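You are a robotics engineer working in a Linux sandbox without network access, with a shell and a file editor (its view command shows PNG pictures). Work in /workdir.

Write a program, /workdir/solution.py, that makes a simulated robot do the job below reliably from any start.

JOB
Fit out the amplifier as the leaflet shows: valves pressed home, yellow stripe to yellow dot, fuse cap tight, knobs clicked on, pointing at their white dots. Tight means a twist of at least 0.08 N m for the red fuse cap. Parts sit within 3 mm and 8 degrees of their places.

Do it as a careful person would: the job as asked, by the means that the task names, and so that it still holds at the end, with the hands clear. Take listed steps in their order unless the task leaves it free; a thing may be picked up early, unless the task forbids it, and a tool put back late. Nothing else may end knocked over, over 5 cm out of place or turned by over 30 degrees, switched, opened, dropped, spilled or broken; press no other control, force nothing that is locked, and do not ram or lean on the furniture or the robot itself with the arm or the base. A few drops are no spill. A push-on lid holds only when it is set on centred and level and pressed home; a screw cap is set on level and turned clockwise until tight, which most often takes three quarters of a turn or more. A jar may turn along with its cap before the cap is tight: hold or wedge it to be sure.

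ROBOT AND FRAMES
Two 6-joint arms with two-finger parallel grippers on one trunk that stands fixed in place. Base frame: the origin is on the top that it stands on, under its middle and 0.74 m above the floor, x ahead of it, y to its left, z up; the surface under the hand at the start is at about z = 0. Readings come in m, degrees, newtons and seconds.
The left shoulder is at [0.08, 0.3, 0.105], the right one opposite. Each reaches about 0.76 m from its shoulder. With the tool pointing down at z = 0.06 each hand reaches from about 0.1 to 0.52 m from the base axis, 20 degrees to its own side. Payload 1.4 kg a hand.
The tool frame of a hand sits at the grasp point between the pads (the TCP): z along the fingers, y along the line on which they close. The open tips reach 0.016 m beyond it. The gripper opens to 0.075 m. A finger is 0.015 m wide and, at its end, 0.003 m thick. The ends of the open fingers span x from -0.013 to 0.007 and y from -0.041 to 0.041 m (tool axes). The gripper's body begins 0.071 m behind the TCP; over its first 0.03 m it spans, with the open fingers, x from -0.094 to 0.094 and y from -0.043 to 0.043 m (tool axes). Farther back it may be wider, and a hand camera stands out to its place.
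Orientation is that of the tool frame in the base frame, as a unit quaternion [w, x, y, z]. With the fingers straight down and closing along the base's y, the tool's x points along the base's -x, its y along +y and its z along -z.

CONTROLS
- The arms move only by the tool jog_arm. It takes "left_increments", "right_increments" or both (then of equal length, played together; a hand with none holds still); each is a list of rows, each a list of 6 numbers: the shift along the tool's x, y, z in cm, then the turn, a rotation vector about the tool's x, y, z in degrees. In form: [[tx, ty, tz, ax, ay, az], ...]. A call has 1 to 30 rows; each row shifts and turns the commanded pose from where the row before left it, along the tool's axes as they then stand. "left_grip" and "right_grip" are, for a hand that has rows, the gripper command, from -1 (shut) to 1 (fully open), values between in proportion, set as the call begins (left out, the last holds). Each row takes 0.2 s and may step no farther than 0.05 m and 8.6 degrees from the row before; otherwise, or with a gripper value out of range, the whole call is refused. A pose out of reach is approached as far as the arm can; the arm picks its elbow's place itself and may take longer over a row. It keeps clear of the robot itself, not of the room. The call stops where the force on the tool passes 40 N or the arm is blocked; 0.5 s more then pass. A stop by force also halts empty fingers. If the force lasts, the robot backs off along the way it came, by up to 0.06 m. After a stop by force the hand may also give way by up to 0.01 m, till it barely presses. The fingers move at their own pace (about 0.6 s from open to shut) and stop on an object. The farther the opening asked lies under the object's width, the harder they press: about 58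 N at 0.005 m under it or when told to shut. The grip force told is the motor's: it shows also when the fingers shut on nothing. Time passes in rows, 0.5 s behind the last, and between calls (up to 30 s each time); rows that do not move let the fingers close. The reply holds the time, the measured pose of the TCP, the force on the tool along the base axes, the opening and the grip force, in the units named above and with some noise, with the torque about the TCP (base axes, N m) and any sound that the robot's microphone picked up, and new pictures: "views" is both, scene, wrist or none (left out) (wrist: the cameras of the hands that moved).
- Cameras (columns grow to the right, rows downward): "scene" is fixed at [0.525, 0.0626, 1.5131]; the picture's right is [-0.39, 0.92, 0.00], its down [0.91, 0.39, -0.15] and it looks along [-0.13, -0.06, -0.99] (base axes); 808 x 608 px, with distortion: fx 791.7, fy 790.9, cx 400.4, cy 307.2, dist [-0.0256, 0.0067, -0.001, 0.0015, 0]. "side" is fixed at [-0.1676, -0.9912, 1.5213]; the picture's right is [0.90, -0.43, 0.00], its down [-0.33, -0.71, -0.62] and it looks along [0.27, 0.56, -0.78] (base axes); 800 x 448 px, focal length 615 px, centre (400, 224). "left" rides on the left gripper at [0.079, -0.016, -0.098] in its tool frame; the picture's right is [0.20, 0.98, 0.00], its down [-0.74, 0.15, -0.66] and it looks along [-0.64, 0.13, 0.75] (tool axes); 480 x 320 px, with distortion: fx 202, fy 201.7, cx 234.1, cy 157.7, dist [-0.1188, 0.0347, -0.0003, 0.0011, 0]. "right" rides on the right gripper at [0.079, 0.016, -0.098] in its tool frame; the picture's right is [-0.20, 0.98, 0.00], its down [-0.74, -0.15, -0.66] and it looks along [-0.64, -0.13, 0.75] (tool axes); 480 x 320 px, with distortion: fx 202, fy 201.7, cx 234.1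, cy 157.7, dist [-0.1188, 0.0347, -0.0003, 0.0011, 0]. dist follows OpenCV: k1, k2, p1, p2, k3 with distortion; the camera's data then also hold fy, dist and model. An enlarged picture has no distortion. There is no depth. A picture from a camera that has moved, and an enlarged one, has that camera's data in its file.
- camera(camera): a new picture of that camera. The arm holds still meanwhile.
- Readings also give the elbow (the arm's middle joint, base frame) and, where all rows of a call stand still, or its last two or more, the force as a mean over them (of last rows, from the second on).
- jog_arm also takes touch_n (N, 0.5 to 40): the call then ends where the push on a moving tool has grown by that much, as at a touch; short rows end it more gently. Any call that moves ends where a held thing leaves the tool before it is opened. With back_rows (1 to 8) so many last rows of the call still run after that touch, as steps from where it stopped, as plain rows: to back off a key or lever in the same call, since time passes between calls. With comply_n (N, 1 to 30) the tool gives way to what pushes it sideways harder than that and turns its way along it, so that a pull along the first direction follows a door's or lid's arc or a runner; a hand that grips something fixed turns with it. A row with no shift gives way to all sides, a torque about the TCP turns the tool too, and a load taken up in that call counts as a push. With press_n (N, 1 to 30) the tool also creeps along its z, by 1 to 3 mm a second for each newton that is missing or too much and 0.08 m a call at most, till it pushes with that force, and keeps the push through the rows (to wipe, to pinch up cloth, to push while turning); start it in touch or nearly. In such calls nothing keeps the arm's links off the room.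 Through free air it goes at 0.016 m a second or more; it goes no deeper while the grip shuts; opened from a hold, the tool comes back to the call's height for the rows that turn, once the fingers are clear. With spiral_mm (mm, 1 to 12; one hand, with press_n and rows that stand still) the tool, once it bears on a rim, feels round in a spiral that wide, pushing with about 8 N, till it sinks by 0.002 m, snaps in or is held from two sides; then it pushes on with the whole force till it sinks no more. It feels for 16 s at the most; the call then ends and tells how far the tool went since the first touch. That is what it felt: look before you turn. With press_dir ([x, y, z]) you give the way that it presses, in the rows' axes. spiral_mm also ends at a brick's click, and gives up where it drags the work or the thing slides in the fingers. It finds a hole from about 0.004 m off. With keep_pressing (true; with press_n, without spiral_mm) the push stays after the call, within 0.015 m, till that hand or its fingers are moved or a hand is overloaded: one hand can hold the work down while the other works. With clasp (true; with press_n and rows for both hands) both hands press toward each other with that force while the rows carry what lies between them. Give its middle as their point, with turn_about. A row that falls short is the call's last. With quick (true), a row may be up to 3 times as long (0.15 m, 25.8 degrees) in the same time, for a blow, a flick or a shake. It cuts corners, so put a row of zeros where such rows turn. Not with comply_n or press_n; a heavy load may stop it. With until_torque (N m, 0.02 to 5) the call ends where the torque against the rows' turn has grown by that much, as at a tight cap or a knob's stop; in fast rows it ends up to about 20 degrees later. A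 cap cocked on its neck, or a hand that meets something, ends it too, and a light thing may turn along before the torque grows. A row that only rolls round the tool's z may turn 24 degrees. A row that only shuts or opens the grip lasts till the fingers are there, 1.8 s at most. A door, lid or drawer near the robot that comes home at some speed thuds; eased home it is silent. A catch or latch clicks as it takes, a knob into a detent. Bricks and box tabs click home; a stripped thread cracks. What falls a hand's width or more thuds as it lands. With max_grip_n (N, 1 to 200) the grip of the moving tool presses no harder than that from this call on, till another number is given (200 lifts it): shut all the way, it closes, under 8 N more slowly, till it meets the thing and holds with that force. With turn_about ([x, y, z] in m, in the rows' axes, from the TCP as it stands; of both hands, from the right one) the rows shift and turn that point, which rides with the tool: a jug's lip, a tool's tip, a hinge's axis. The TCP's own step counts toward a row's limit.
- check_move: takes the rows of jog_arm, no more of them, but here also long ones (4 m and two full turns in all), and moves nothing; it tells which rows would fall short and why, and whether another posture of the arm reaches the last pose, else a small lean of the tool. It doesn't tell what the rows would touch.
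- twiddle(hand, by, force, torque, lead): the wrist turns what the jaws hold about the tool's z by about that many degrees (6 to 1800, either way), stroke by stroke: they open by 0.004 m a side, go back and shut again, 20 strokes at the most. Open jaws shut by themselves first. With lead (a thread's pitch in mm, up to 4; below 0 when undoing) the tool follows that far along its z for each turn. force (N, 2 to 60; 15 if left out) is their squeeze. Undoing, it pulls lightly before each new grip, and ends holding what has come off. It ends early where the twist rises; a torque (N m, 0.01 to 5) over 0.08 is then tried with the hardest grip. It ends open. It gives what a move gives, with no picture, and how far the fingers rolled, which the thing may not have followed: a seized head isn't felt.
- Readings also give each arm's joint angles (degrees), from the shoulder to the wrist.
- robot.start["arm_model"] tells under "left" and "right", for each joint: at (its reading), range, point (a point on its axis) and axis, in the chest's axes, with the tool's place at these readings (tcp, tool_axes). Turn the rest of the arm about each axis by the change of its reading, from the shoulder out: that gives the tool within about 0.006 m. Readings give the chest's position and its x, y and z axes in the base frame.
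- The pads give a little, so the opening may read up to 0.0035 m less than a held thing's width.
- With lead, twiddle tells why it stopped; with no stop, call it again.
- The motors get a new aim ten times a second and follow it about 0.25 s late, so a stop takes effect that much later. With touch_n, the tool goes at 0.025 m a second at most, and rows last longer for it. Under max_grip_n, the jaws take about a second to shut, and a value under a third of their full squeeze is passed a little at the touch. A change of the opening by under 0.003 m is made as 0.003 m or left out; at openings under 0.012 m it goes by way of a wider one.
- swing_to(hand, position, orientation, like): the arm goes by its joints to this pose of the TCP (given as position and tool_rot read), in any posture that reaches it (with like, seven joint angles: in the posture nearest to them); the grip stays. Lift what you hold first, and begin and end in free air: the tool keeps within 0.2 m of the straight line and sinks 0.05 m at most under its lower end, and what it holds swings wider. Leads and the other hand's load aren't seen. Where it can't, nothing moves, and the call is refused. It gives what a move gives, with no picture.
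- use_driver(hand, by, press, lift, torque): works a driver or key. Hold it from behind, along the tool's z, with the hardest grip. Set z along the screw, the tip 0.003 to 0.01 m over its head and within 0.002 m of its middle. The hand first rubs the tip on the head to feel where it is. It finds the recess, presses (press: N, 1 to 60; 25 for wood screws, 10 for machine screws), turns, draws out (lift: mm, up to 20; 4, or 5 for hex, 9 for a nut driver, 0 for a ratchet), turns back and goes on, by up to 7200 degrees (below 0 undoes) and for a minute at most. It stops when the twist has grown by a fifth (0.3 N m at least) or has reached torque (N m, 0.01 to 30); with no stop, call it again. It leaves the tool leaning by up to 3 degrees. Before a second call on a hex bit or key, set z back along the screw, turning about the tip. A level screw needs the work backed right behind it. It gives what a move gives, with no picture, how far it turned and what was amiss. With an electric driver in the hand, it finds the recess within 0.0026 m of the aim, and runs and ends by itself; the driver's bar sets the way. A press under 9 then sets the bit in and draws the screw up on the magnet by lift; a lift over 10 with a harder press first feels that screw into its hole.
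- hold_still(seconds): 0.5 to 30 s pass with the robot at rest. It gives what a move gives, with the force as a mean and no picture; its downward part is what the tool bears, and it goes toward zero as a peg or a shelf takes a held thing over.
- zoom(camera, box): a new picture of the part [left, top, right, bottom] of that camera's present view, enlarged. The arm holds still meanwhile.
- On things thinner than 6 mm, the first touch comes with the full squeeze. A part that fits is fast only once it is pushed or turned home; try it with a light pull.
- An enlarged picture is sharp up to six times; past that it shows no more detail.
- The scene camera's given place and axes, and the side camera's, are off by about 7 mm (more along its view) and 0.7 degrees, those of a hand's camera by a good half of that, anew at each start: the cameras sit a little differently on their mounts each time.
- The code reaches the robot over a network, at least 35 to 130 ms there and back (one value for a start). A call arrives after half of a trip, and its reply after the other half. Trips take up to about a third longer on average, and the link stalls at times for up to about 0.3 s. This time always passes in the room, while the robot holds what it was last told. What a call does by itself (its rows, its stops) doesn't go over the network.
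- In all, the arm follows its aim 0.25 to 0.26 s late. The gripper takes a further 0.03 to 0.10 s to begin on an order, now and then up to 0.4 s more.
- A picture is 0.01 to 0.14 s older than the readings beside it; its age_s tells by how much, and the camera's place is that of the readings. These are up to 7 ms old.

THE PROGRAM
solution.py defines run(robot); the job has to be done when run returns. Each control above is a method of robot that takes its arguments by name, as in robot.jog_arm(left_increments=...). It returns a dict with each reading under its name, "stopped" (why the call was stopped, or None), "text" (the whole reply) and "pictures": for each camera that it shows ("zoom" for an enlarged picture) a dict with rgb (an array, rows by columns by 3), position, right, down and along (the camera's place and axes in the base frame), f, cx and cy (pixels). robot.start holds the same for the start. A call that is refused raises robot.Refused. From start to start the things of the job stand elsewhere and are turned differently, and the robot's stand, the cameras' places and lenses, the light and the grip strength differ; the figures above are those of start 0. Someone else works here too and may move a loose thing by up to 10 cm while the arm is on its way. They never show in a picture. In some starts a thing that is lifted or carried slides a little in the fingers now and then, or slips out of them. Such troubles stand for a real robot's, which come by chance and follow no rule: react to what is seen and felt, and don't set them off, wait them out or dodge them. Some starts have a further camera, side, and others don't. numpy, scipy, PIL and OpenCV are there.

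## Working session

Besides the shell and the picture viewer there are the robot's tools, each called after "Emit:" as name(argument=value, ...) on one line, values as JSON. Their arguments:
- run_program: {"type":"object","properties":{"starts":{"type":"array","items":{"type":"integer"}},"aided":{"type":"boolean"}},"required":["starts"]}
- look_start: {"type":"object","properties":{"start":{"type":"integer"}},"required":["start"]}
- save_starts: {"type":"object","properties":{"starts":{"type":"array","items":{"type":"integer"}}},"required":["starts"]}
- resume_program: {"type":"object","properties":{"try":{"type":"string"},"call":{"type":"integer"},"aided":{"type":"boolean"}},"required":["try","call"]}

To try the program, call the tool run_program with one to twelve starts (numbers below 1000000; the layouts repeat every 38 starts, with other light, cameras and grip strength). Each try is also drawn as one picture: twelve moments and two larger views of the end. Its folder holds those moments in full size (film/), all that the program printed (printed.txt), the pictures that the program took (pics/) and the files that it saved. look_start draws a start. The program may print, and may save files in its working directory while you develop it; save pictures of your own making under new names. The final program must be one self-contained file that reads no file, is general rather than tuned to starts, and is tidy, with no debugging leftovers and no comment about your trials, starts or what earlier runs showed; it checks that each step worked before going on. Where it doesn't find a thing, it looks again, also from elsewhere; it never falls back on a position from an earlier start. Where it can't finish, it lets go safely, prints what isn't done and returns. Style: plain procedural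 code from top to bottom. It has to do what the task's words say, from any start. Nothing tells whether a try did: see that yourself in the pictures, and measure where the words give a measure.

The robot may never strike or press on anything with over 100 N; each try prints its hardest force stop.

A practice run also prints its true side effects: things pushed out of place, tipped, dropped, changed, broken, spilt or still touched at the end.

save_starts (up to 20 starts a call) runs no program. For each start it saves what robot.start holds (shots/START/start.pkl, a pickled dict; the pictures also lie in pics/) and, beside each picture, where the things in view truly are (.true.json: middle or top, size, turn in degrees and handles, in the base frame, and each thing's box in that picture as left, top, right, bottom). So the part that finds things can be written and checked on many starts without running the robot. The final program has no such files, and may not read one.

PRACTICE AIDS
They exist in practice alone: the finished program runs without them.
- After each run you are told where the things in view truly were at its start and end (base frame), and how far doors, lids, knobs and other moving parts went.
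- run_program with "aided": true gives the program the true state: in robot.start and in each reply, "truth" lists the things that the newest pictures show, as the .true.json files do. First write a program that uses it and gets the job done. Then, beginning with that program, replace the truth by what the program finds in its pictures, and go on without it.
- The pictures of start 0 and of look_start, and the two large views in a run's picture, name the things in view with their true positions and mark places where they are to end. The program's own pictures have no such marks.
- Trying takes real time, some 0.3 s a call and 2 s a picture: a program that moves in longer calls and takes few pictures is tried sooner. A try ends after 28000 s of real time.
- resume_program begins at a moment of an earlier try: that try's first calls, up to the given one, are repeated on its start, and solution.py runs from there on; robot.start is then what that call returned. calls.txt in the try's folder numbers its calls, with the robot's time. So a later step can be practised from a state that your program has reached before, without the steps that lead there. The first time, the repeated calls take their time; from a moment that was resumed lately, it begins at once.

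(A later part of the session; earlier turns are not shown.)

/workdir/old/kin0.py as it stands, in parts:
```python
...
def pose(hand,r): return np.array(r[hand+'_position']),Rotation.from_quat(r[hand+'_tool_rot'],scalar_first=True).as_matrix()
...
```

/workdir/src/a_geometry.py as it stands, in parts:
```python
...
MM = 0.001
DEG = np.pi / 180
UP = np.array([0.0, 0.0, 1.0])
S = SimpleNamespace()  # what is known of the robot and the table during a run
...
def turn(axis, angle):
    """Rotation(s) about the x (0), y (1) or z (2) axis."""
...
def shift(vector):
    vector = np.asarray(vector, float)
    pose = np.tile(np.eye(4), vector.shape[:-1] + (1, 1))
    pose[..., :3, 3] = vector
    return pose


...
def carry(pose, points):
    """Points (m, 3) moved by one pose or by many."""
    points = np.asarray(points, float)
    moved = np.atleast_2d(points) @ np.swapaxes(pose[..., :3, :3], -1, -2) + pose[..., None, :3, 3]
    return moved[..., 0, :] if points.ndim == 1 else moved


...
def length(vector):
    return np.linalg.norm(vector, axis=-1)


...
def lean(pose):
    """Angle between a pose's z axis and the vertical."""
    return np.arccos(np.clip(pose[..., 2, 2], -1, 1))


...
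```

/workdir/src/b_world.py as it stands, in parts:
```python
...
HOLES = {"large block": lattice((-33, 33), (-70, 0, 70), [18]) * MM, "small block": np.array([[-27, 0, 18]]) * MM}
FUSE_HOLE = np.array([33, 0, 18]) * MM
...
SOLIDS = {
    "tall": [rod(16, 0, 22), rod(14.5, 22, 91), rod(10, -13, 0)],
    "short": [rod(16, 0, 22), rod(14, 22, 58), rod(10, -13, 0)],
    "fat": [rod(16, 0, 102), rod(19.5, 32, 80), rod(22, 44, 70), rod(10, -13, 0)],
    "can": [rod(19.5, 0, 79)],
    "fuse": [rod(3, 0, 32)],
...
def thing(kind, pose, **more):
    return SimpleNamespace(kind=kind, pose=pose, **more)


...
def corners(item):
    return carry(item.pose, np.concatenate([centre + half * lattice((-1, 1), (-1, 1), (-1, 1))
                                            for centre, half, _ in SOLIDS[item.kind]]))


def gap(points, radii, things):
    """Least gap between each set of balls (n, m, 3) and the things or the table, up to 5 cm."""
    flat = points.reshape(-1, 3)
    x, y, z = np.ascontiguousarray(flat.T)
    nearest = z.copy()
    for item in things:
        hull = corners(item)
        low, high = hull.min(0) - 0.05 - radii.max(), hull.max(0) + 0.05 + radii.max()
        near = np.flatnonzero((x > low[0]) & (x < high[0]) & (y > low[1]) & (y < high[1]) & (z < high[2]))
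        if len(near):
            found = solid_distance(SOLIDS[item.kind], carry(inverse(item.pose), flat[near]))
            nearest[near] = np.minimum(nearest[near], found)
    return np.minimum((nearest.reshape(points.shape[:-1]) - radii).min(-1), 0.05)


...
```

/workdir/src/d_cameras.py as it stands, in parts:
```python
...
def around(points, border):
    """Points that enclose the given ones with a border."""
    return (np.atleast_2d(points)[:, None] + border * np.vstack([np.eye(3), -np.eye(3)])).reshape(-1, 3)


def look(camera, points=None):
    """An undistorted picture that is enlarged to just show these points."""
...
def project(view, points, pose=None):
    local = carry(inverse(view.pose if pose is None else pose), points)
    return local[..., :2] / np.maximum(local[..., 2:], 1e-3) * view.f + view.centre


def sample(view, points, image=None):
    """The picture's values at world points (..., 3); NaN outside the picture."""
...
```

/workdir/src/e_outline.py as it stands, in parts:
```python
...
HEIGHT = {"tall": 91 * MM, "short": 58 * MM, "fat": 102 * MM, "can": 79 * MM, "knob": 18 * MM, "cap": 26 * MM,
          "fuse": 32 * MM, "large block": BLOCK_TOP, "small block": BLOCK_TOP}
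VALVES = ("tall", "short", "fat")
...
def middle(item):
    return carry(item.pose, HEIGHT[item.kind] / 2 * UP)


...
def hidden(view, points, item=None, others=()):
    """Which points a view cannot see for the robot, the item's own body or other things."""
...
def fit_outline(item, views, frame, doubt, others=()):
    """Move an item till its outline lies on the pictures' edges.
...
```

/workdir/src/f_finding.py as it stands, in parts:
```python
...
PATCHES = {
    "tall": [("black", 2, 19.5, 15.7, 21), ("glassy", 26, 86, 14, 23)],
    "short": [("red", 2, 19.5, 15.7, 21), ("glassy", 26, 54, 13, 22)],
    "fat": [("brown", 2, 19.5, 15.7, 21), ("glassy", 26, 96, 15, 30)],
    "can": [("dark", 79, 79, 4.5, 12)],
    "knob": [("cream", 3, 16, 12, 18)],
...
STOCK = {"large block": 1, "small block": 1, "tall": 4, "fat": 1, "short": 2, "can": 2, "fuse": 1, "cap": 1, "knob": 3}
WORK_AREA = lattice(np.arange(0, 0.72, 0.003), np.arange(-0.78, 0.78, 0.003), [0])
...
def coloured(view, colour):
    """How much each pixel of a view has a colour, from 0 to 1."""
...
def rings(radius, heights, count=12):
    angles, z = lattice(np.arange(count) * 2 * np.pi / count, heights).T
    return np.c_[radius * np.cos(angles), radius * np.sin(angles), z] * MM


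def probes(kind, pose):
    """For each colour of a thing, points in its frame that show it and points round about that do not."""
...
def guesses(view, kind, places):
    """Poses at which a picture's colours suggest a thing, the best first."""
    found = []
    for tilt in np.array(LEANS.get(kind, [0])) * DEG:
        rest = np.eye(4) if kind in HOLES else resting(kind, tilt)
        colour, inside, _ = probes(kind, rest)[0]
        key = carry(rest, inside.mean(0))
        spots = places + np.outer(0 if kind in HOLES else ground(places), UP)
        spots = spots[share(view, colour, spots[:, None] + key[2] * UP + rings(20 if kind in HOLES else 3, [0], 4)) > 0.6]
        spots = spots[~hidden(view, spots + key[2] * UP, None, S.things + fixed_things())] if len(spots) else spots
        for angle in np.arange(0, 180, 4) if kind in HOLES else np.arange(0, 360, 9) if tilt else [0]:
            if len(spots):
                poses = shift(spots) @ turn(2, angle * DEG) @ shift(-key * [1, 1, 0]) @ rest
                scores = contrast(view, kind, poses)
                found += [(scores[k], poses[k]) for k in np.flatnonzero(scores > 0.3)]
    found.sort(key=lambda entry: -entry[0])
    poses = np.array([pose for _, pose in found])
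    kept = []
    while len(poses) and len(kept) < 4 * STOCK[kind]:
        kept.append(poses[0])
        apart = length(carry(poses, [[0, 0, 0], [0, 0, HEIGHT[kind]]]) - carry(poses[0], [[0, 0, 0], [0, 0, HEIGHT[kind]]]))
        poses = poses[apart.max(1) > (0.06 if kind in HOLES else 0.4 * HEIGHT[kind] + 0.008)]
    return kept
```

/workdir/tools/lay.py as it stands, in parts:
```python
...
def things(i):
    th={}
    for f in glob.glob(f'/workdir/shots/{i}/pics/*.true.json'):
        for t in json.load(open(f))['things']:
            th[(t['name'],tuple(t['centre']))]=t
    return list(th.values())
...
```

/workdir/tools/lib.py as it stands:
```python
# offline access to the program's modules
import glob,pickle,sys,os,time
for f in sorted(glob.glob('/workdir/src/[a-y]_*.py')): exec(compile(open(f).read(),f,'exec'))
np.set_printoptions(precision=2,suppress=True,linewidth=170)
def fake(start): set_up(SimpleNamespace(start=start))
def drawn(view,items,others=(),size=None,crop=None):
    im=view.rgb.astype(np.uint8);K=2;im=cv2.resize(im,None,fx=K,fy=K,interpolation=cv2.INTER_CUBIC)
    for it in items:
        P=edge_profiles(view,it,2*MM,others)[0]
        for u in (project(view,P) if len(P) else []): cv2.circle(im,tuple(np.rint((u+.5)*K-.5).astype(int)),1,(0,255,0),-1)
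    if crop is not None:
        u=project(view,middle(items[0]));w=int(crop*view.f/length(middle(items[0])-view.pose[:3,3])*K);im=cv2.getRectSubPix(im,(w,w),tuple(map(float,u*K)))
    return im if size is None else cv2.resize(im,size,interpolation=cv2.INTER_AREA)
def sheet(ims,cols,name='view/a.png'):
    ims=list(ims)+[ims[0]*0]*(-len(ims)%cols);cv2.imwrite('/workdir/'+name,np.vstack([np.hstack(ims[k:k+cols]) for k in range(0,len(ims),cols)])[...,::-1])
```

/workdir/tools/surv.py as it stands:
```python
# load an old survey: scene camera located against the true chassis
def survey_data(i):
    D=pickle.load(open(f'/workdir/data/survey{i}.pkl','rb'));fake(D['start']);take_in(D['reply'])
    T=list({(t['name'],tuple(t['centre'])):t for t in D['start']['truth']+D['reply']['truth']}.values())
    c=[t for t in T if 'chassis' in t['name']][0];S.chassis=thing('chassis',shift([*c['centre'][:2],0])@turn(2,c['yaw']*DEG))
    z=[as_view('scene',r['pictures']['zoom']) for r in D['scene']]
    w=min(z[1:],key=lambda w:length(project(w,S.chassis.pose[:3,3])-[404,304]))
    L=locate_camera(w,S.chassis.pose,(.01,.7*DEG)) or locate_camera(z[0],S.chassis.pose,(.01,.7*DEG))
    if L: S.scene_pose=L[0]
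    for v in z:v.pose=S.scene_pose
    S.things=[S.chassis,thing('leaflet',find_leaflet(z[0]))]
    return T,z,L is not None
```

```bash
cd /workdir; cat >> src/f_finding.py <<'E'


def others_than(item):
    return [other for other in S.things if other is not item and other.kind != "clutter"]


def refit(item, views, spread, height=0.7 * MM):
    """Fit a resting thing to pictures; returns how well its edges and its colours agree with them."""
    axis, tipped = item.pose[:3, 2], lean(item.pose) > 10 * DEG
    frame = shift(middle(item)) @ turn(2, np.arctan2(axis[1], axis[0]))
    turns = spread / HEIGHT[item.kind] * np.array([1.5, 1.5, 2]) if tipped else [0.3 * DEG, 0.3 * DEG, 1e-5]
    doubt = [spread, spread, height, *((1e-5, 1e-5, spread / 0.1) if item.kind in HOLES else turns)]
    item.pose, edges = fit_outline(item, views, frame, doubt, others_than(item))
    return edges, colour_match(item, views)


def colour_match(item, views):
    """The share of a thing's visible face that has its main colour."""
    if item.kind == "fuse":
        return 1.0
    colour, points, _ = probes(item.kind, item.pose)[0]
    inward = points
    if item.kind not in HOLES:
        _, bottom, top, radius, _ = PATCHES[item.kind][0]
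        points, inward = (rings(radius + extra, np.linspace(bottom, top, 5), 24) for extra in (0.5, -0.8))
    values = np.concatenate([sample(view, carry(item.pose, inward), coloured(view, colour))
                             [~hidden(view, carry(item.pose, points), item, others_than(item))] for view in views])
    return np.nansum(values) / (np.isfinite(values).sum() + 2)


def overlap(item, things):
    """How deep a thing reaches into any of these."""
    if item.kind in HOLES:
        return -gap(middle(item)[None, None], np.array([0.02]), [other for other in things if other.kind in HOLES])[0] - 0.011
    axis = carry(item.pose, np.outer(np.linspace(0.2, 0.8, 5) * HEIGHT[item.kind], UP))
    return -gap(axis[None], np.array([0.8 * SOLIDS[item.kind][0][2]]), things)[0]


def closer(views, item):
    """A view that shows a thing well: one of these, or a new enlarged one, which is added."""
    points = around(corners(item), 8 * MM)
    for view in views[1:]:
        if (np.abs(project(view, points) / view.size - 0.5) < 0.5).all():
            return view
    if views[0].camera == "scene":
        views.append(look("scene", around(middle(item), 0.12)))
    return views[-1]


def candidates(view, kind):
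    """Things that may be in a view, each with how far off it may be."""
    blocks = [item for item in S.things if item.kind in HOLES]
    if kind == "fuse":
        return [thing(kind, item.pose @ shift(FUSE_HOLE - 14 * MM * UP)) for item in blocks if item.kind == "small block"]
    poses = guesses(view, kind, WORK_AREA[np.isfinite(sample(view, WORK_AREA, view.rgb[..., 0]))])
    if kind == "small block":
        poses += [pose @ turn(2, np.pi) for pose in poses]
    if kind in VALVES:
        poses += [item.pose @ shift(hole) for item in blocks for hole in HOLES[item.kind]]
    return [thing(kind, pose) for pose in poses]
E
sed -i 's/len(kept) < 4 \* STOCK\[kind\]/len(kept) < (2 if kind in HOLES else 8 * STOCK[kind])/' src/f_finding.py
cat > tools/t_find.py <<'E'
exec(open('/workdir/tools/lib.py').read());exec(open('/workdir/tools/surv.py').read())
NAME={'tall':'tall v','fat':'fat v','short':'short v','can':'screen','knob':'knob','cap':'fuse cap','large block':'large','small block':'small','fuse':'cartr'}
def closer(views,item): return max(views[1:],key=lambda v:-np.abs(project(v,middle(item))/v.size-.5).max())
for i in map(int,sys.argv[1:]):
    T,z,ok=survey_data(i);v=z[0];out=[];t0=time.time()
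    for kind in STOCK:
        R=[];tr=[t for t in T if NAME[kind] in t['name']]
        for it in candidates(v,kind):
            if overlap(it,S.things)>.008 and kind!='fuse':continue
            e,c=refit(it,[closer(z,it)],3*MM)
            m=carry(it.pose,[0,0,(HEIGHT[kind]-.013*(kind in VALVES))/2]);d=min([length(m-t['centre']) for t in tr],default=1)
            R.append((e,c,d,it))
        R.sort(key=lambda r:-r[0]*min(r[1]+.3,1));s='';took=[]
        for e,c,d,it in R:
            if took and overlap(it,took)>.003:continue
            took.append(it);s+=' %d/%d%s'%(e*100,c*100,'*%d'%(d*1000) if d<.012 else '')
            if len(took)>STOCK[kind]:break
        if 'block' in kind:S.things.append(took[0])
        else: out.append(f'{kind[:5]}:{s}')
    print(i,'%.0fs'%(time.time()-t0),' | '.join(out))
E
python3 tools/t_find.py 0 1 2 3 4 5 6 > /tmp/o1 & python3 tools/t_find.py 7 8 9 10 11 12 >/tmp/o2; wait; cat /tmp/o1 /tmp/o2
```

```text
0 43s tall: 83/91*0 70/72 64/71 74/48*1 56/83 | fat: 79/78*1 59/39 | short: 85/90*1 78/63*1 74/34 | can: 84/98*1 79/98*1 68/89 | fuse: 83/100*1 | cap: 82/90*0 62/30 | knob: 84/69*1
1 41s tall: 86/81*4 84/74*3 55/61 50/96 63/48 | fat: 60/61 40/71 | short: 79/94*1 75/0 72/0 | can: 55/97 54/98 49/91 | fuse: 78/100*0 | cap: 81/97*2 | knob: 83/94*1
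2 43s tall: 84/83 83/90*0 82/80*0 71/89 69/53 | fat: 80/71*1 63/78 | short: 81/57*0 66/47 70/37 | can: 79/98*1 77/98*1 56/82 | fuse: 83/100*0 | cap: 71/67 | knob: 82/96*1
3 26s tall: 85/76*2 82/85*2 80/80*2 60/77 60/94 | fat: 81/82*6 56/46 | short: 83/86*1 75/74*2 66/72 | can: 80/98*2 78/98*2 65/68 | fuse: 83/100*3 | cap: 85/78*2 | knob: 82/62*2
4 40s tall: 86/69*3 83/91*4 57/96 58/60 53/49 | fat: 80/85*4 47/93 | short: 84/89*1 83/66*2 58/46 | can: 86/98*0 80/98*1 65/98 | fuse: 83/100*1 | cap: 83/86*1 | knob: 84/50*0
5 11s tall: 84/88*0 72/74*1 80/58*1 70/81 58/84 | fat: 78/25 39/68 | short: 85/63*2 79/69*2 57/57 | can: 74/98*0 73/98*0 62/81 | fuse: 80/100*1 | cap: 82/89*0 | knob: 77/61*0
6 13s tall: 90/82 82/89*1 80/92*1 79/93 82/62*2 | fat: 78/71*4 45/48 | short: 78/69*0 60/79 49/72 | can: 76/98*1 70/98*1 55/68 | fuse: 80/100*1 | cap: 82/93*0 | knob: 84/93*1
7 20s tall: 81/86*3 72/93 72/88*3 70/68 69/62 | fat: 73/52*3 78/35 | short: 78/62*1 79/42*1 77/0 | can: 86/98*2 78/98*1 67/97 | fuse: 87/100*2 | cap: 80/69*1 | knob: 86/97*1
8 32s tall: 82/73*1 80/95*1 63/76 80/28*1 66/38 | fat: 81/87*1 54/73 | short: 78/75*1 77/42*1 68/38 | can: 83/98*1 81/98*1 67/70 | fuse: 85/100*0 | cap: 77/79*0 72/60 | knob: 85/79*1
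9 36s tall: 85/81*3 84/92*3 75/44*3 52/81 52/62 | fat: 80/78*2 45/54 | short: 81/66*3 80/61*0 58/72 | can: 76/98*1 73/98*0 64/93 | fuse: 81/100*9 | cap: 84/81*1 70/64 | knob: 79/68*0
10 38s tall: 87/93*2 83/62*1 78/59*1 76/60*3 67/94 | fat: 78/80*3 62/51 | short: 86/83*2 77/59*1 49/0 | can: 76/98*0 73/98*1 49/62 | fuse: 85/100*1 | cap: 80/67*0 | knob: 81/69*1
11 40s tall: 84/86*1 63/97 77/51 70/56*2 52/87 | fat: 80/75*1 59/59 | short: 83/88*1 77/77*2 72/49 | can: 73/98*2 73/98*2 59/98 | fuse: 78/100*1 | cap: 84/93*3 65/9 | knob: 84/59*1
12 25s tall: 84/90*1 84/95*2 82/84*1 72/94 70/92 | fat: 79/39 84/18 | short: 84/81*1 79/60*1 84/0 | can: 83/98*1 80/98*1 67/79 | fuse: 82/100*0 | cap: 80/79*1 | knob: 86/74*0
```

```bash
cd /workdir; python3 - <<'E'
s=open('/workdir/src/b_world.py').read()
s=s.replace('''def gap(points, radii, things):
    """Least gap between each set of balls (n, m, 3) and the things or the table, up to 5 cm."""''','''def gap(points, radii, things, table=0.0):
    """Least gap between each set of balls (n, m, 3) and the things or the table, up to 5 cm."""''').replace("nearest = z.copy()","nearest = z - table")
open('/workdir/src/b_world.py','w').write(s)
s=open('/workdir/src/f_finding.py').read()
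a=s.index('    if item.kind in HOLES:\n        return -gap');b=s.index('    axis = carry(item.pose, np.outer')
s=s[:a]+s[b:]
s=s.replace("things)[0]\n\n\ndef closer","things, -1.0)[0]\n\n\ndef closer")
open('/workdir/src/f_finding.py','w').write(s)
s=open('/workdir/tools/t_find.py').read()
s=s.replace("for i in map(","ims=[]\nfor i in map(").replace("            if len(took)>STOCK","            if kind==os.environ.get('K'):im=drawn(closer(z,it),[it],(),(250,250),.15);cv2.putText(im,'%d %d/%d %d'%(i,e*100,c*100,d*1000),(3,15),0,.5,(255,255,0),2);ims.append(im)\n            if len(took)>STOCK").replace("    for kind in STOCK:\n","    for kind in STOCK:\n        if os.environ.get('K') and kind!=os.environ['K'] and 'block' not in kind:continue\n")
s+="if ims:sheet(ims,8)\n"
open('/workdir/tools/t_find.py','w').write(s)
E
export OMP_NUM_THREADS=1 OPENBLAS_NUM_THREADS=1; K=tall python3 tools/t_find.py 0 2 5 6 7 9 11 12
```

```text
0 10s tall: 83/91*0 70/72 64/71 74/48*1 56/83
2 6s tall: 84/83 83/90*0 82/80*0 71/89 69/53
5 7s tall: 84/88*0 72/74*1 80/58*1 70/81 58/84
6 7s tall: 90/82 82/89*1 80/92*1 79/93 82/62*2
7 4s tall: 81/86*3 72/93 72/88*3 70/68 69/62
9 8s tall: 85/81*3 84/92*3 75/44*3 52/81 52/62
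11 9s tall: 84/86*1 63/97 77/51 70/56*2 52/87
12 7s tall: 84/90*1 84/95*2 82/84*1 72/94 70/92
```

View /workdir/view/a.png

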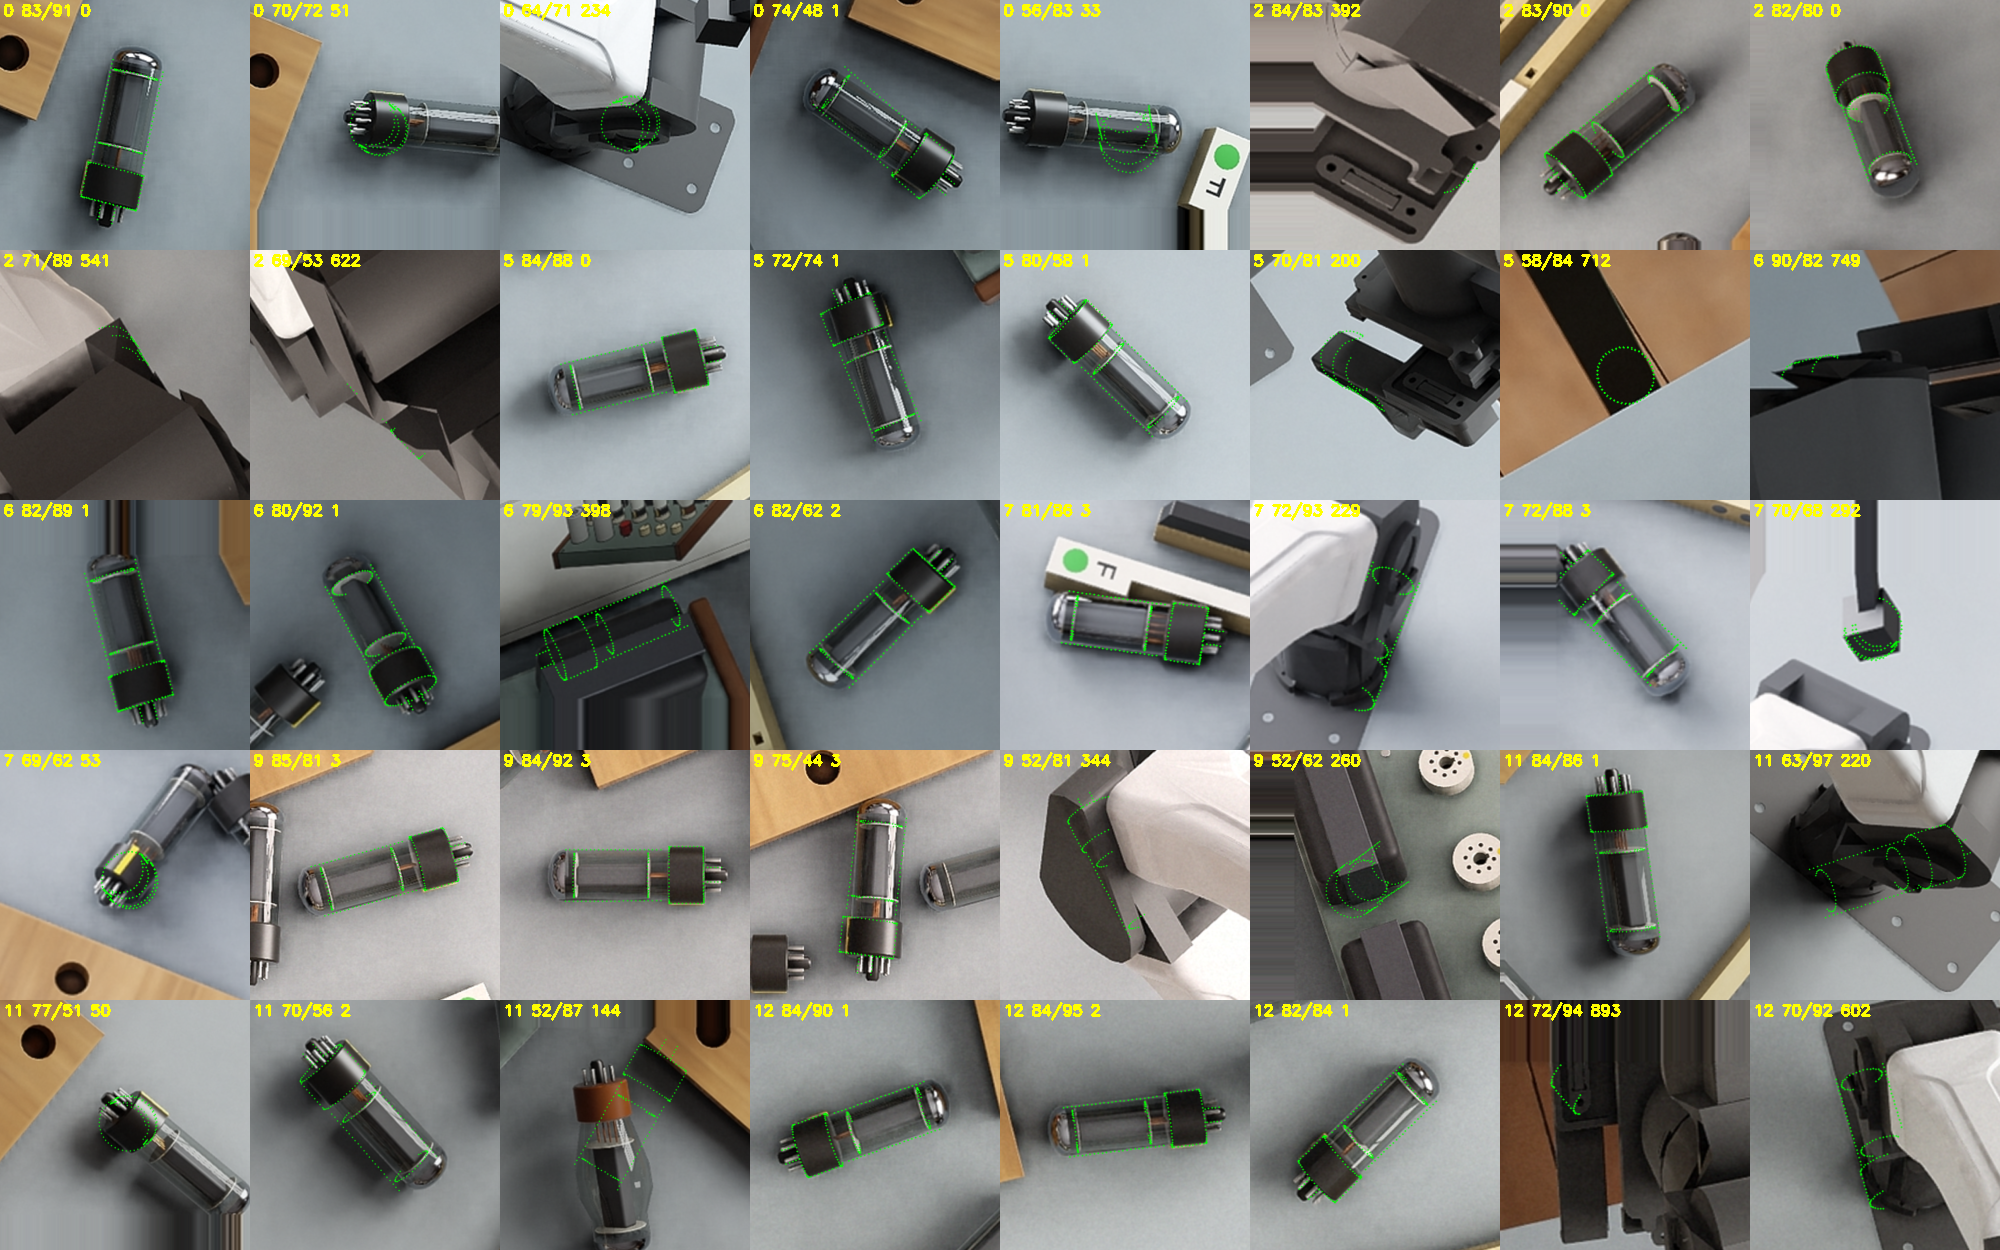

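```bash
cd /workdir; cat tools/dims.py; cat tools/t_dims.py | head -40
```

```text
def peaks(strength):
    rows=np.arange(len(strength));pl=np.clip((strength*np.exp(-.5*((np.arange(49)-24)/16)**2)).argmax(1),1,47)
    for _ in range(4):
        a,b,c=(strength[rows,pl+k] for k in(-1,0,1));pl=np.clip(pl+(c>b)*1-(a>b),1,47)
    return (pl-24+np.clip((a-c)/np.minimum(2*(a-2*b+c),-1e-6),-1,1))*2/24,b
def residuals(kind,pairs,extra_sides=(),extra_rims=()):
    s0,r0=SIDES[kind],RIMS[kind]
    for f in list(s0)+list(extra_sides)+list(r0)+list(extra_rims):
        SIDES[kind],RIMS[kind]=([f],[]) if len(f)==5 else ([],[f]);A=[];B=[];W=[]
        for v,it in pairs:
            try:P,N,w,st=edge_profiles(v,it,2*MM,())
            except ValueError:continue
            if not len(P):continue
            o,b=peaks(st);L=carry(inverse(it.pose),P)/MM;n=N@it.pose[:3,:3];rad=(unit(L[:,:2])*n[:,:2]).sum(1)
            A.append(np.c_[rad*(f[2]-L[:,2]),rad*(L[:,2]-f[0])]/(f[2]-f[0]) if len(f)==5 else np.c_[n[:,2],rad]);B.append(o);W.append(b)
        if not A:continue
        A,B,W=map(np.concatenate,(A,B,W));r=least_squares(lambda x:(A@x-B)*W,[0,0],loss='cauchy',f_scale=.15)
        new=(f[0],f[1]+r.x[0],f[2],f[3]+r.x[1]) if len(f)==5 else (f[0]+r.x[0],f[1]+r.x[1])
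        print('  ',kind,f[:-1],'->',np.array(new),'n',len(B),'mad %.2f str %.2f'%(np.median(abs(A@r.x-B)),W.mean()))
    SIDES[kind],RIMS[kind]=s0,r0
def lateral_fit(it,v):
    F=shift(middle(it));F[:3,:3]=v.pose[:3,:3];d=unit(middle(it)-v.pose[:3,3]);x=unit(np.cross(v.pose[:3,1],d));F[:3,:3]=np.c_[x,np.cross(d,x),d]
    return thing(it.kind,fit_outline(it,[v],F,[.001,.001,1e-5,.2*DEG,.2*DEG,.2*DEG])[0])
exec(open('/workdir/tools/lib.py').read())
vars(S).update(pickle.load(open('runs/013_start3/ck_cal.pkl','rb')))
V=pickle.load(open('data/close3.pkl','rb'))
for a in S.arm.values():a.errors[2,2]+=.012
for n,v in V:v.pose=lifted(v.pose,.012);v.rgb=v.rgb.astype(np.float32);v.size=np.array([480,320]);v.robot=robot_balls(v)
ctr={'tall':[.347,.204,.018],'short':[.278,.207,.018],'can':[.351,-.24,0],'cap':[.357,-.323,0],'knob':[.229,-.236,0],'fuse':[.421,-.327,.004],'fat':[.588,.23,.023],'lying':[.349,.367,.015]}
exec(open('tools/dims.py').read());PR={}
for n,c in ctr.items():
    vs=[v for name,v in V if name==n];kind='tall' if n=='lying' else n;t=time.time()
    if n in('fat','lying'):
        best=None
        for a in np.arange(0,360,30)*DEG:
            it=thing(kind,shift(c)@turn(2,a)@turn(1,(82 if n=='fat' else 91)*DEG)@shift([0,0,-(HEIGHT[kind]-.013)/2]))
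            p,s=fit_outline(it,vs,shift(c),[.002,.002,.002,2*DEG,2*DEG,8*DEG])
            if best is None or s>best[1]:best=p,s
        it.pose=best[0]
    else: it=thing(kind,shift(c))
    it.pose,s=fit_outline(it,vs,shift(middle(it)),[.002]*3+[3*DEG]*3)
    print(n,it.pose[:3,3]*1000,it.pose[:3,2],round(lean(it.pose)/DEG,1),round(s,2),'%.2fs'%(time.time()-t))
    PR.setdefault(kind,[]).extend((v,lateral_fit(it,v)) for v in vs)

for k,p in PR.items():
    H=HEIGHT[k]/MM
    residuals(k,p,*(([(H-10,13.3,H-5,12.5,1)],[(20,15.9,1),(22,14.5,1),(H-11,13.5,1),(H-2,9,1)]) if k in VALVES else ()))
```

```bash
cd /workdir && ls -la src dev tools data && wc -l src/*.py
```

```text
data:
total 297748
drwxr-xr-x  2 agent agent     4096 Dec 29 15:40 .
drwxr-xr-x 13 agent agent     4096 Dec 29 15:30 ..
-rw-r--r--  1 agent agent 22136580 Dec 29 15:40 close3.pkl
-rw-r--r--  1 agent agent 21747676 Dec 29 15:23 survey0.pkl
-rw-r--r--  1 agent agent 21747667 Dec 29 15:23 survey1.pkl
-rw-r--r--  1 agent agent 21747688 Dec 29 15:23 survey10.pkl
-rw-r--r--  1 agent agent 21747649 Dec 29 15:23 survey11.pkl
-rw-r--r--  1 agent agent 21746037 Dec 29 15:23 survey12.pkl
-rw-r--r--  1 agent agent 21747681 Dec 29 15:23 survey2.pkl
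-rw-r--r--  1 agent agent 21747641 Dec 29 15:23 survey3.pkl
-rw-r--r--  1 agent agent 21747678 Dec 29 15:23 survey4.pkl
-rw-r--r--  1 agent agent 21746508 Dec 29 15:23 survey5.pkl
-rw-r--r--  1 agent agent 21747669 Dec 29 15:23 survey6.pkl
-rw-r--r--  1 agent agent 21747627 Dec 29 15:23 survey7.pkl
-rw-r--r--  1 agent agent 21745892 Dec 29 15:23 survey8.pkl
-rw-r--r--  1 agent agent 21747669 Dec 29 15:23 survey9.pkl

dev:
total 52
drwxr-xr-x  2 agent agent 4096 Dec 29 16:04 .
drwxr-xr-x 13 agent agent 4096 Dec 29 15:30 ..
-rw-r--r--  1 agent agent  752 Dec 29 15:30 cal.py
-rw-r--r--  1 agent agent 3203 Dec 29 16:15 cap1.py
-rw-r--r--  1 agent agent 1425 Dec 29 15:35 close.py
-rw-r--r--  1 agent agent 3969 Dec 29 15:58 harness.py
-rw-r--r--  1 agent agent 1472 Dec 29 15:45 ins1.py
-rw-r--r--  1 agent agent 1207 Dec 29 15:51 ins2.py
-rw-r--r--  1 agent agent  912 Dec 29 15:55 ins3.py
-rw-r--r--  1 agent agent 3771 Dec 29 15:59 ins4.py
-rw-r--r--  1 agent agent 3526 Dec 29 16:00 ins5.py
-rw-r--r--  1 agent agent 2033 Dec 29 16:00 prims.py
-rw-r--r--  1 agent agent  991 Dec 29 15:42 track.py

src:
total 76
drwxr-xr-x  2 agent agent  4096 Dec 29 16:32 .
drwxr-xr-x 13 agent agent  4096 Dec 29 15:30 ..
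-rw-r--r--  1 agent agent  7195 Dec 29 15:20 a_geometry.py
-rw-r--r--  1 agent agent  7099 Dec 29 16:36 b_world.py
-rw-r--r--  1 agent agent  7322 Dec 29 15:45 c_motion.py
-rw-r--r--  1 agent agent 13389 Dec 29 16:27 d_cameras.py
-rw-r--r--  1 agent agent  9483 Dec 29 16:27 e_outline.py
-rw-r--r--  1 agent agent  9721 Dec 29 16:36 f_finding.py
-rw-r--r--  1 agent agent  1231 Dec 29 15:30 y_setup.py

tools:
total 104
drwxr-xr-x  2 agent agent 4096 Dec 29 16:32 .
drwxr-xr-x 13 agent agent 4096 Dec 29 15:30 ..
-rw-r--r--  1 agent agent 4747 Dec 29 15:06 ba1.py
-rwxr-xr-x  1 agent agent  265 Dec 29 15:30 build.sh
-rw-r--r--  1 agent agent 2346 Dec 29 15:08 cal1.py
-rw-r--r--  1 agent agent 2008 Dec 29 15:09 cal2.py
-rw-r--r--  1 agent agent 2106 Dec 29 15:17 cal3.py
-rw-r--r--  1 agent agent 1012 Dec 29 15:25 crops.py
-rw-r--r--  1 agent agent 1594 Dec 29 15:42 dims.py
-rw-r--r--  1 agent agent  619 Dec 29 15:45 dry.py
-rw-r--r--  1 agent agent 1079 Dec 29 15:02 k0.py
-rw-r--r--  1 agent agent 1748 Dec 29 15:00 lay.py
-rw-r--r--  1 agent agent  955 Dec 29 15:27 leaf.py
-rw-r--r--  1 agent agent 1489 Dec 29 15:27 leaf2.py
-rw-r--r--  1 agent agent 1088 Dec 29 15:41 lib.py
-rw-r--r--  1 agent agent 1433 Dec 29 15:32 mock.py
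-rw-r--r--  1 agent agent  736 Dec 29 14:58 summ.py
-rw-r--r--  1 agent agent  819 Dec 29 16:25 surv.py
-rw-r--r--  1 agent agent  872 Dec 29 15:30 t_chassis.py
-rw-r--r--  1 agent agent 1467 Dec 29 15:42 t_dims.py
-rw-r--r--  1 agent agent 1558 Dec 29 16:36 t_find.py
-rw-r--r--  1 agent agent 1036 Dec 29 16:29 t_guess.py
-rw-r--r--  1 agent agent  574 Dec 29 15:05 v1.py
-rw-r--r--  1 agent agent  971 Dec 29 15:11 v2.py
-rw-r--r--  1 agent agent 1072 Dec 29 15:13 v3.py
  196 src/a_geometry.py
  152 src/b_world.py
  172 src/c_motion.py
  269 src/d_cameras.py
  177 src/e_outline.py
  186 src/f_finding.py
   30 src/y_setup.py
 1182 total
```

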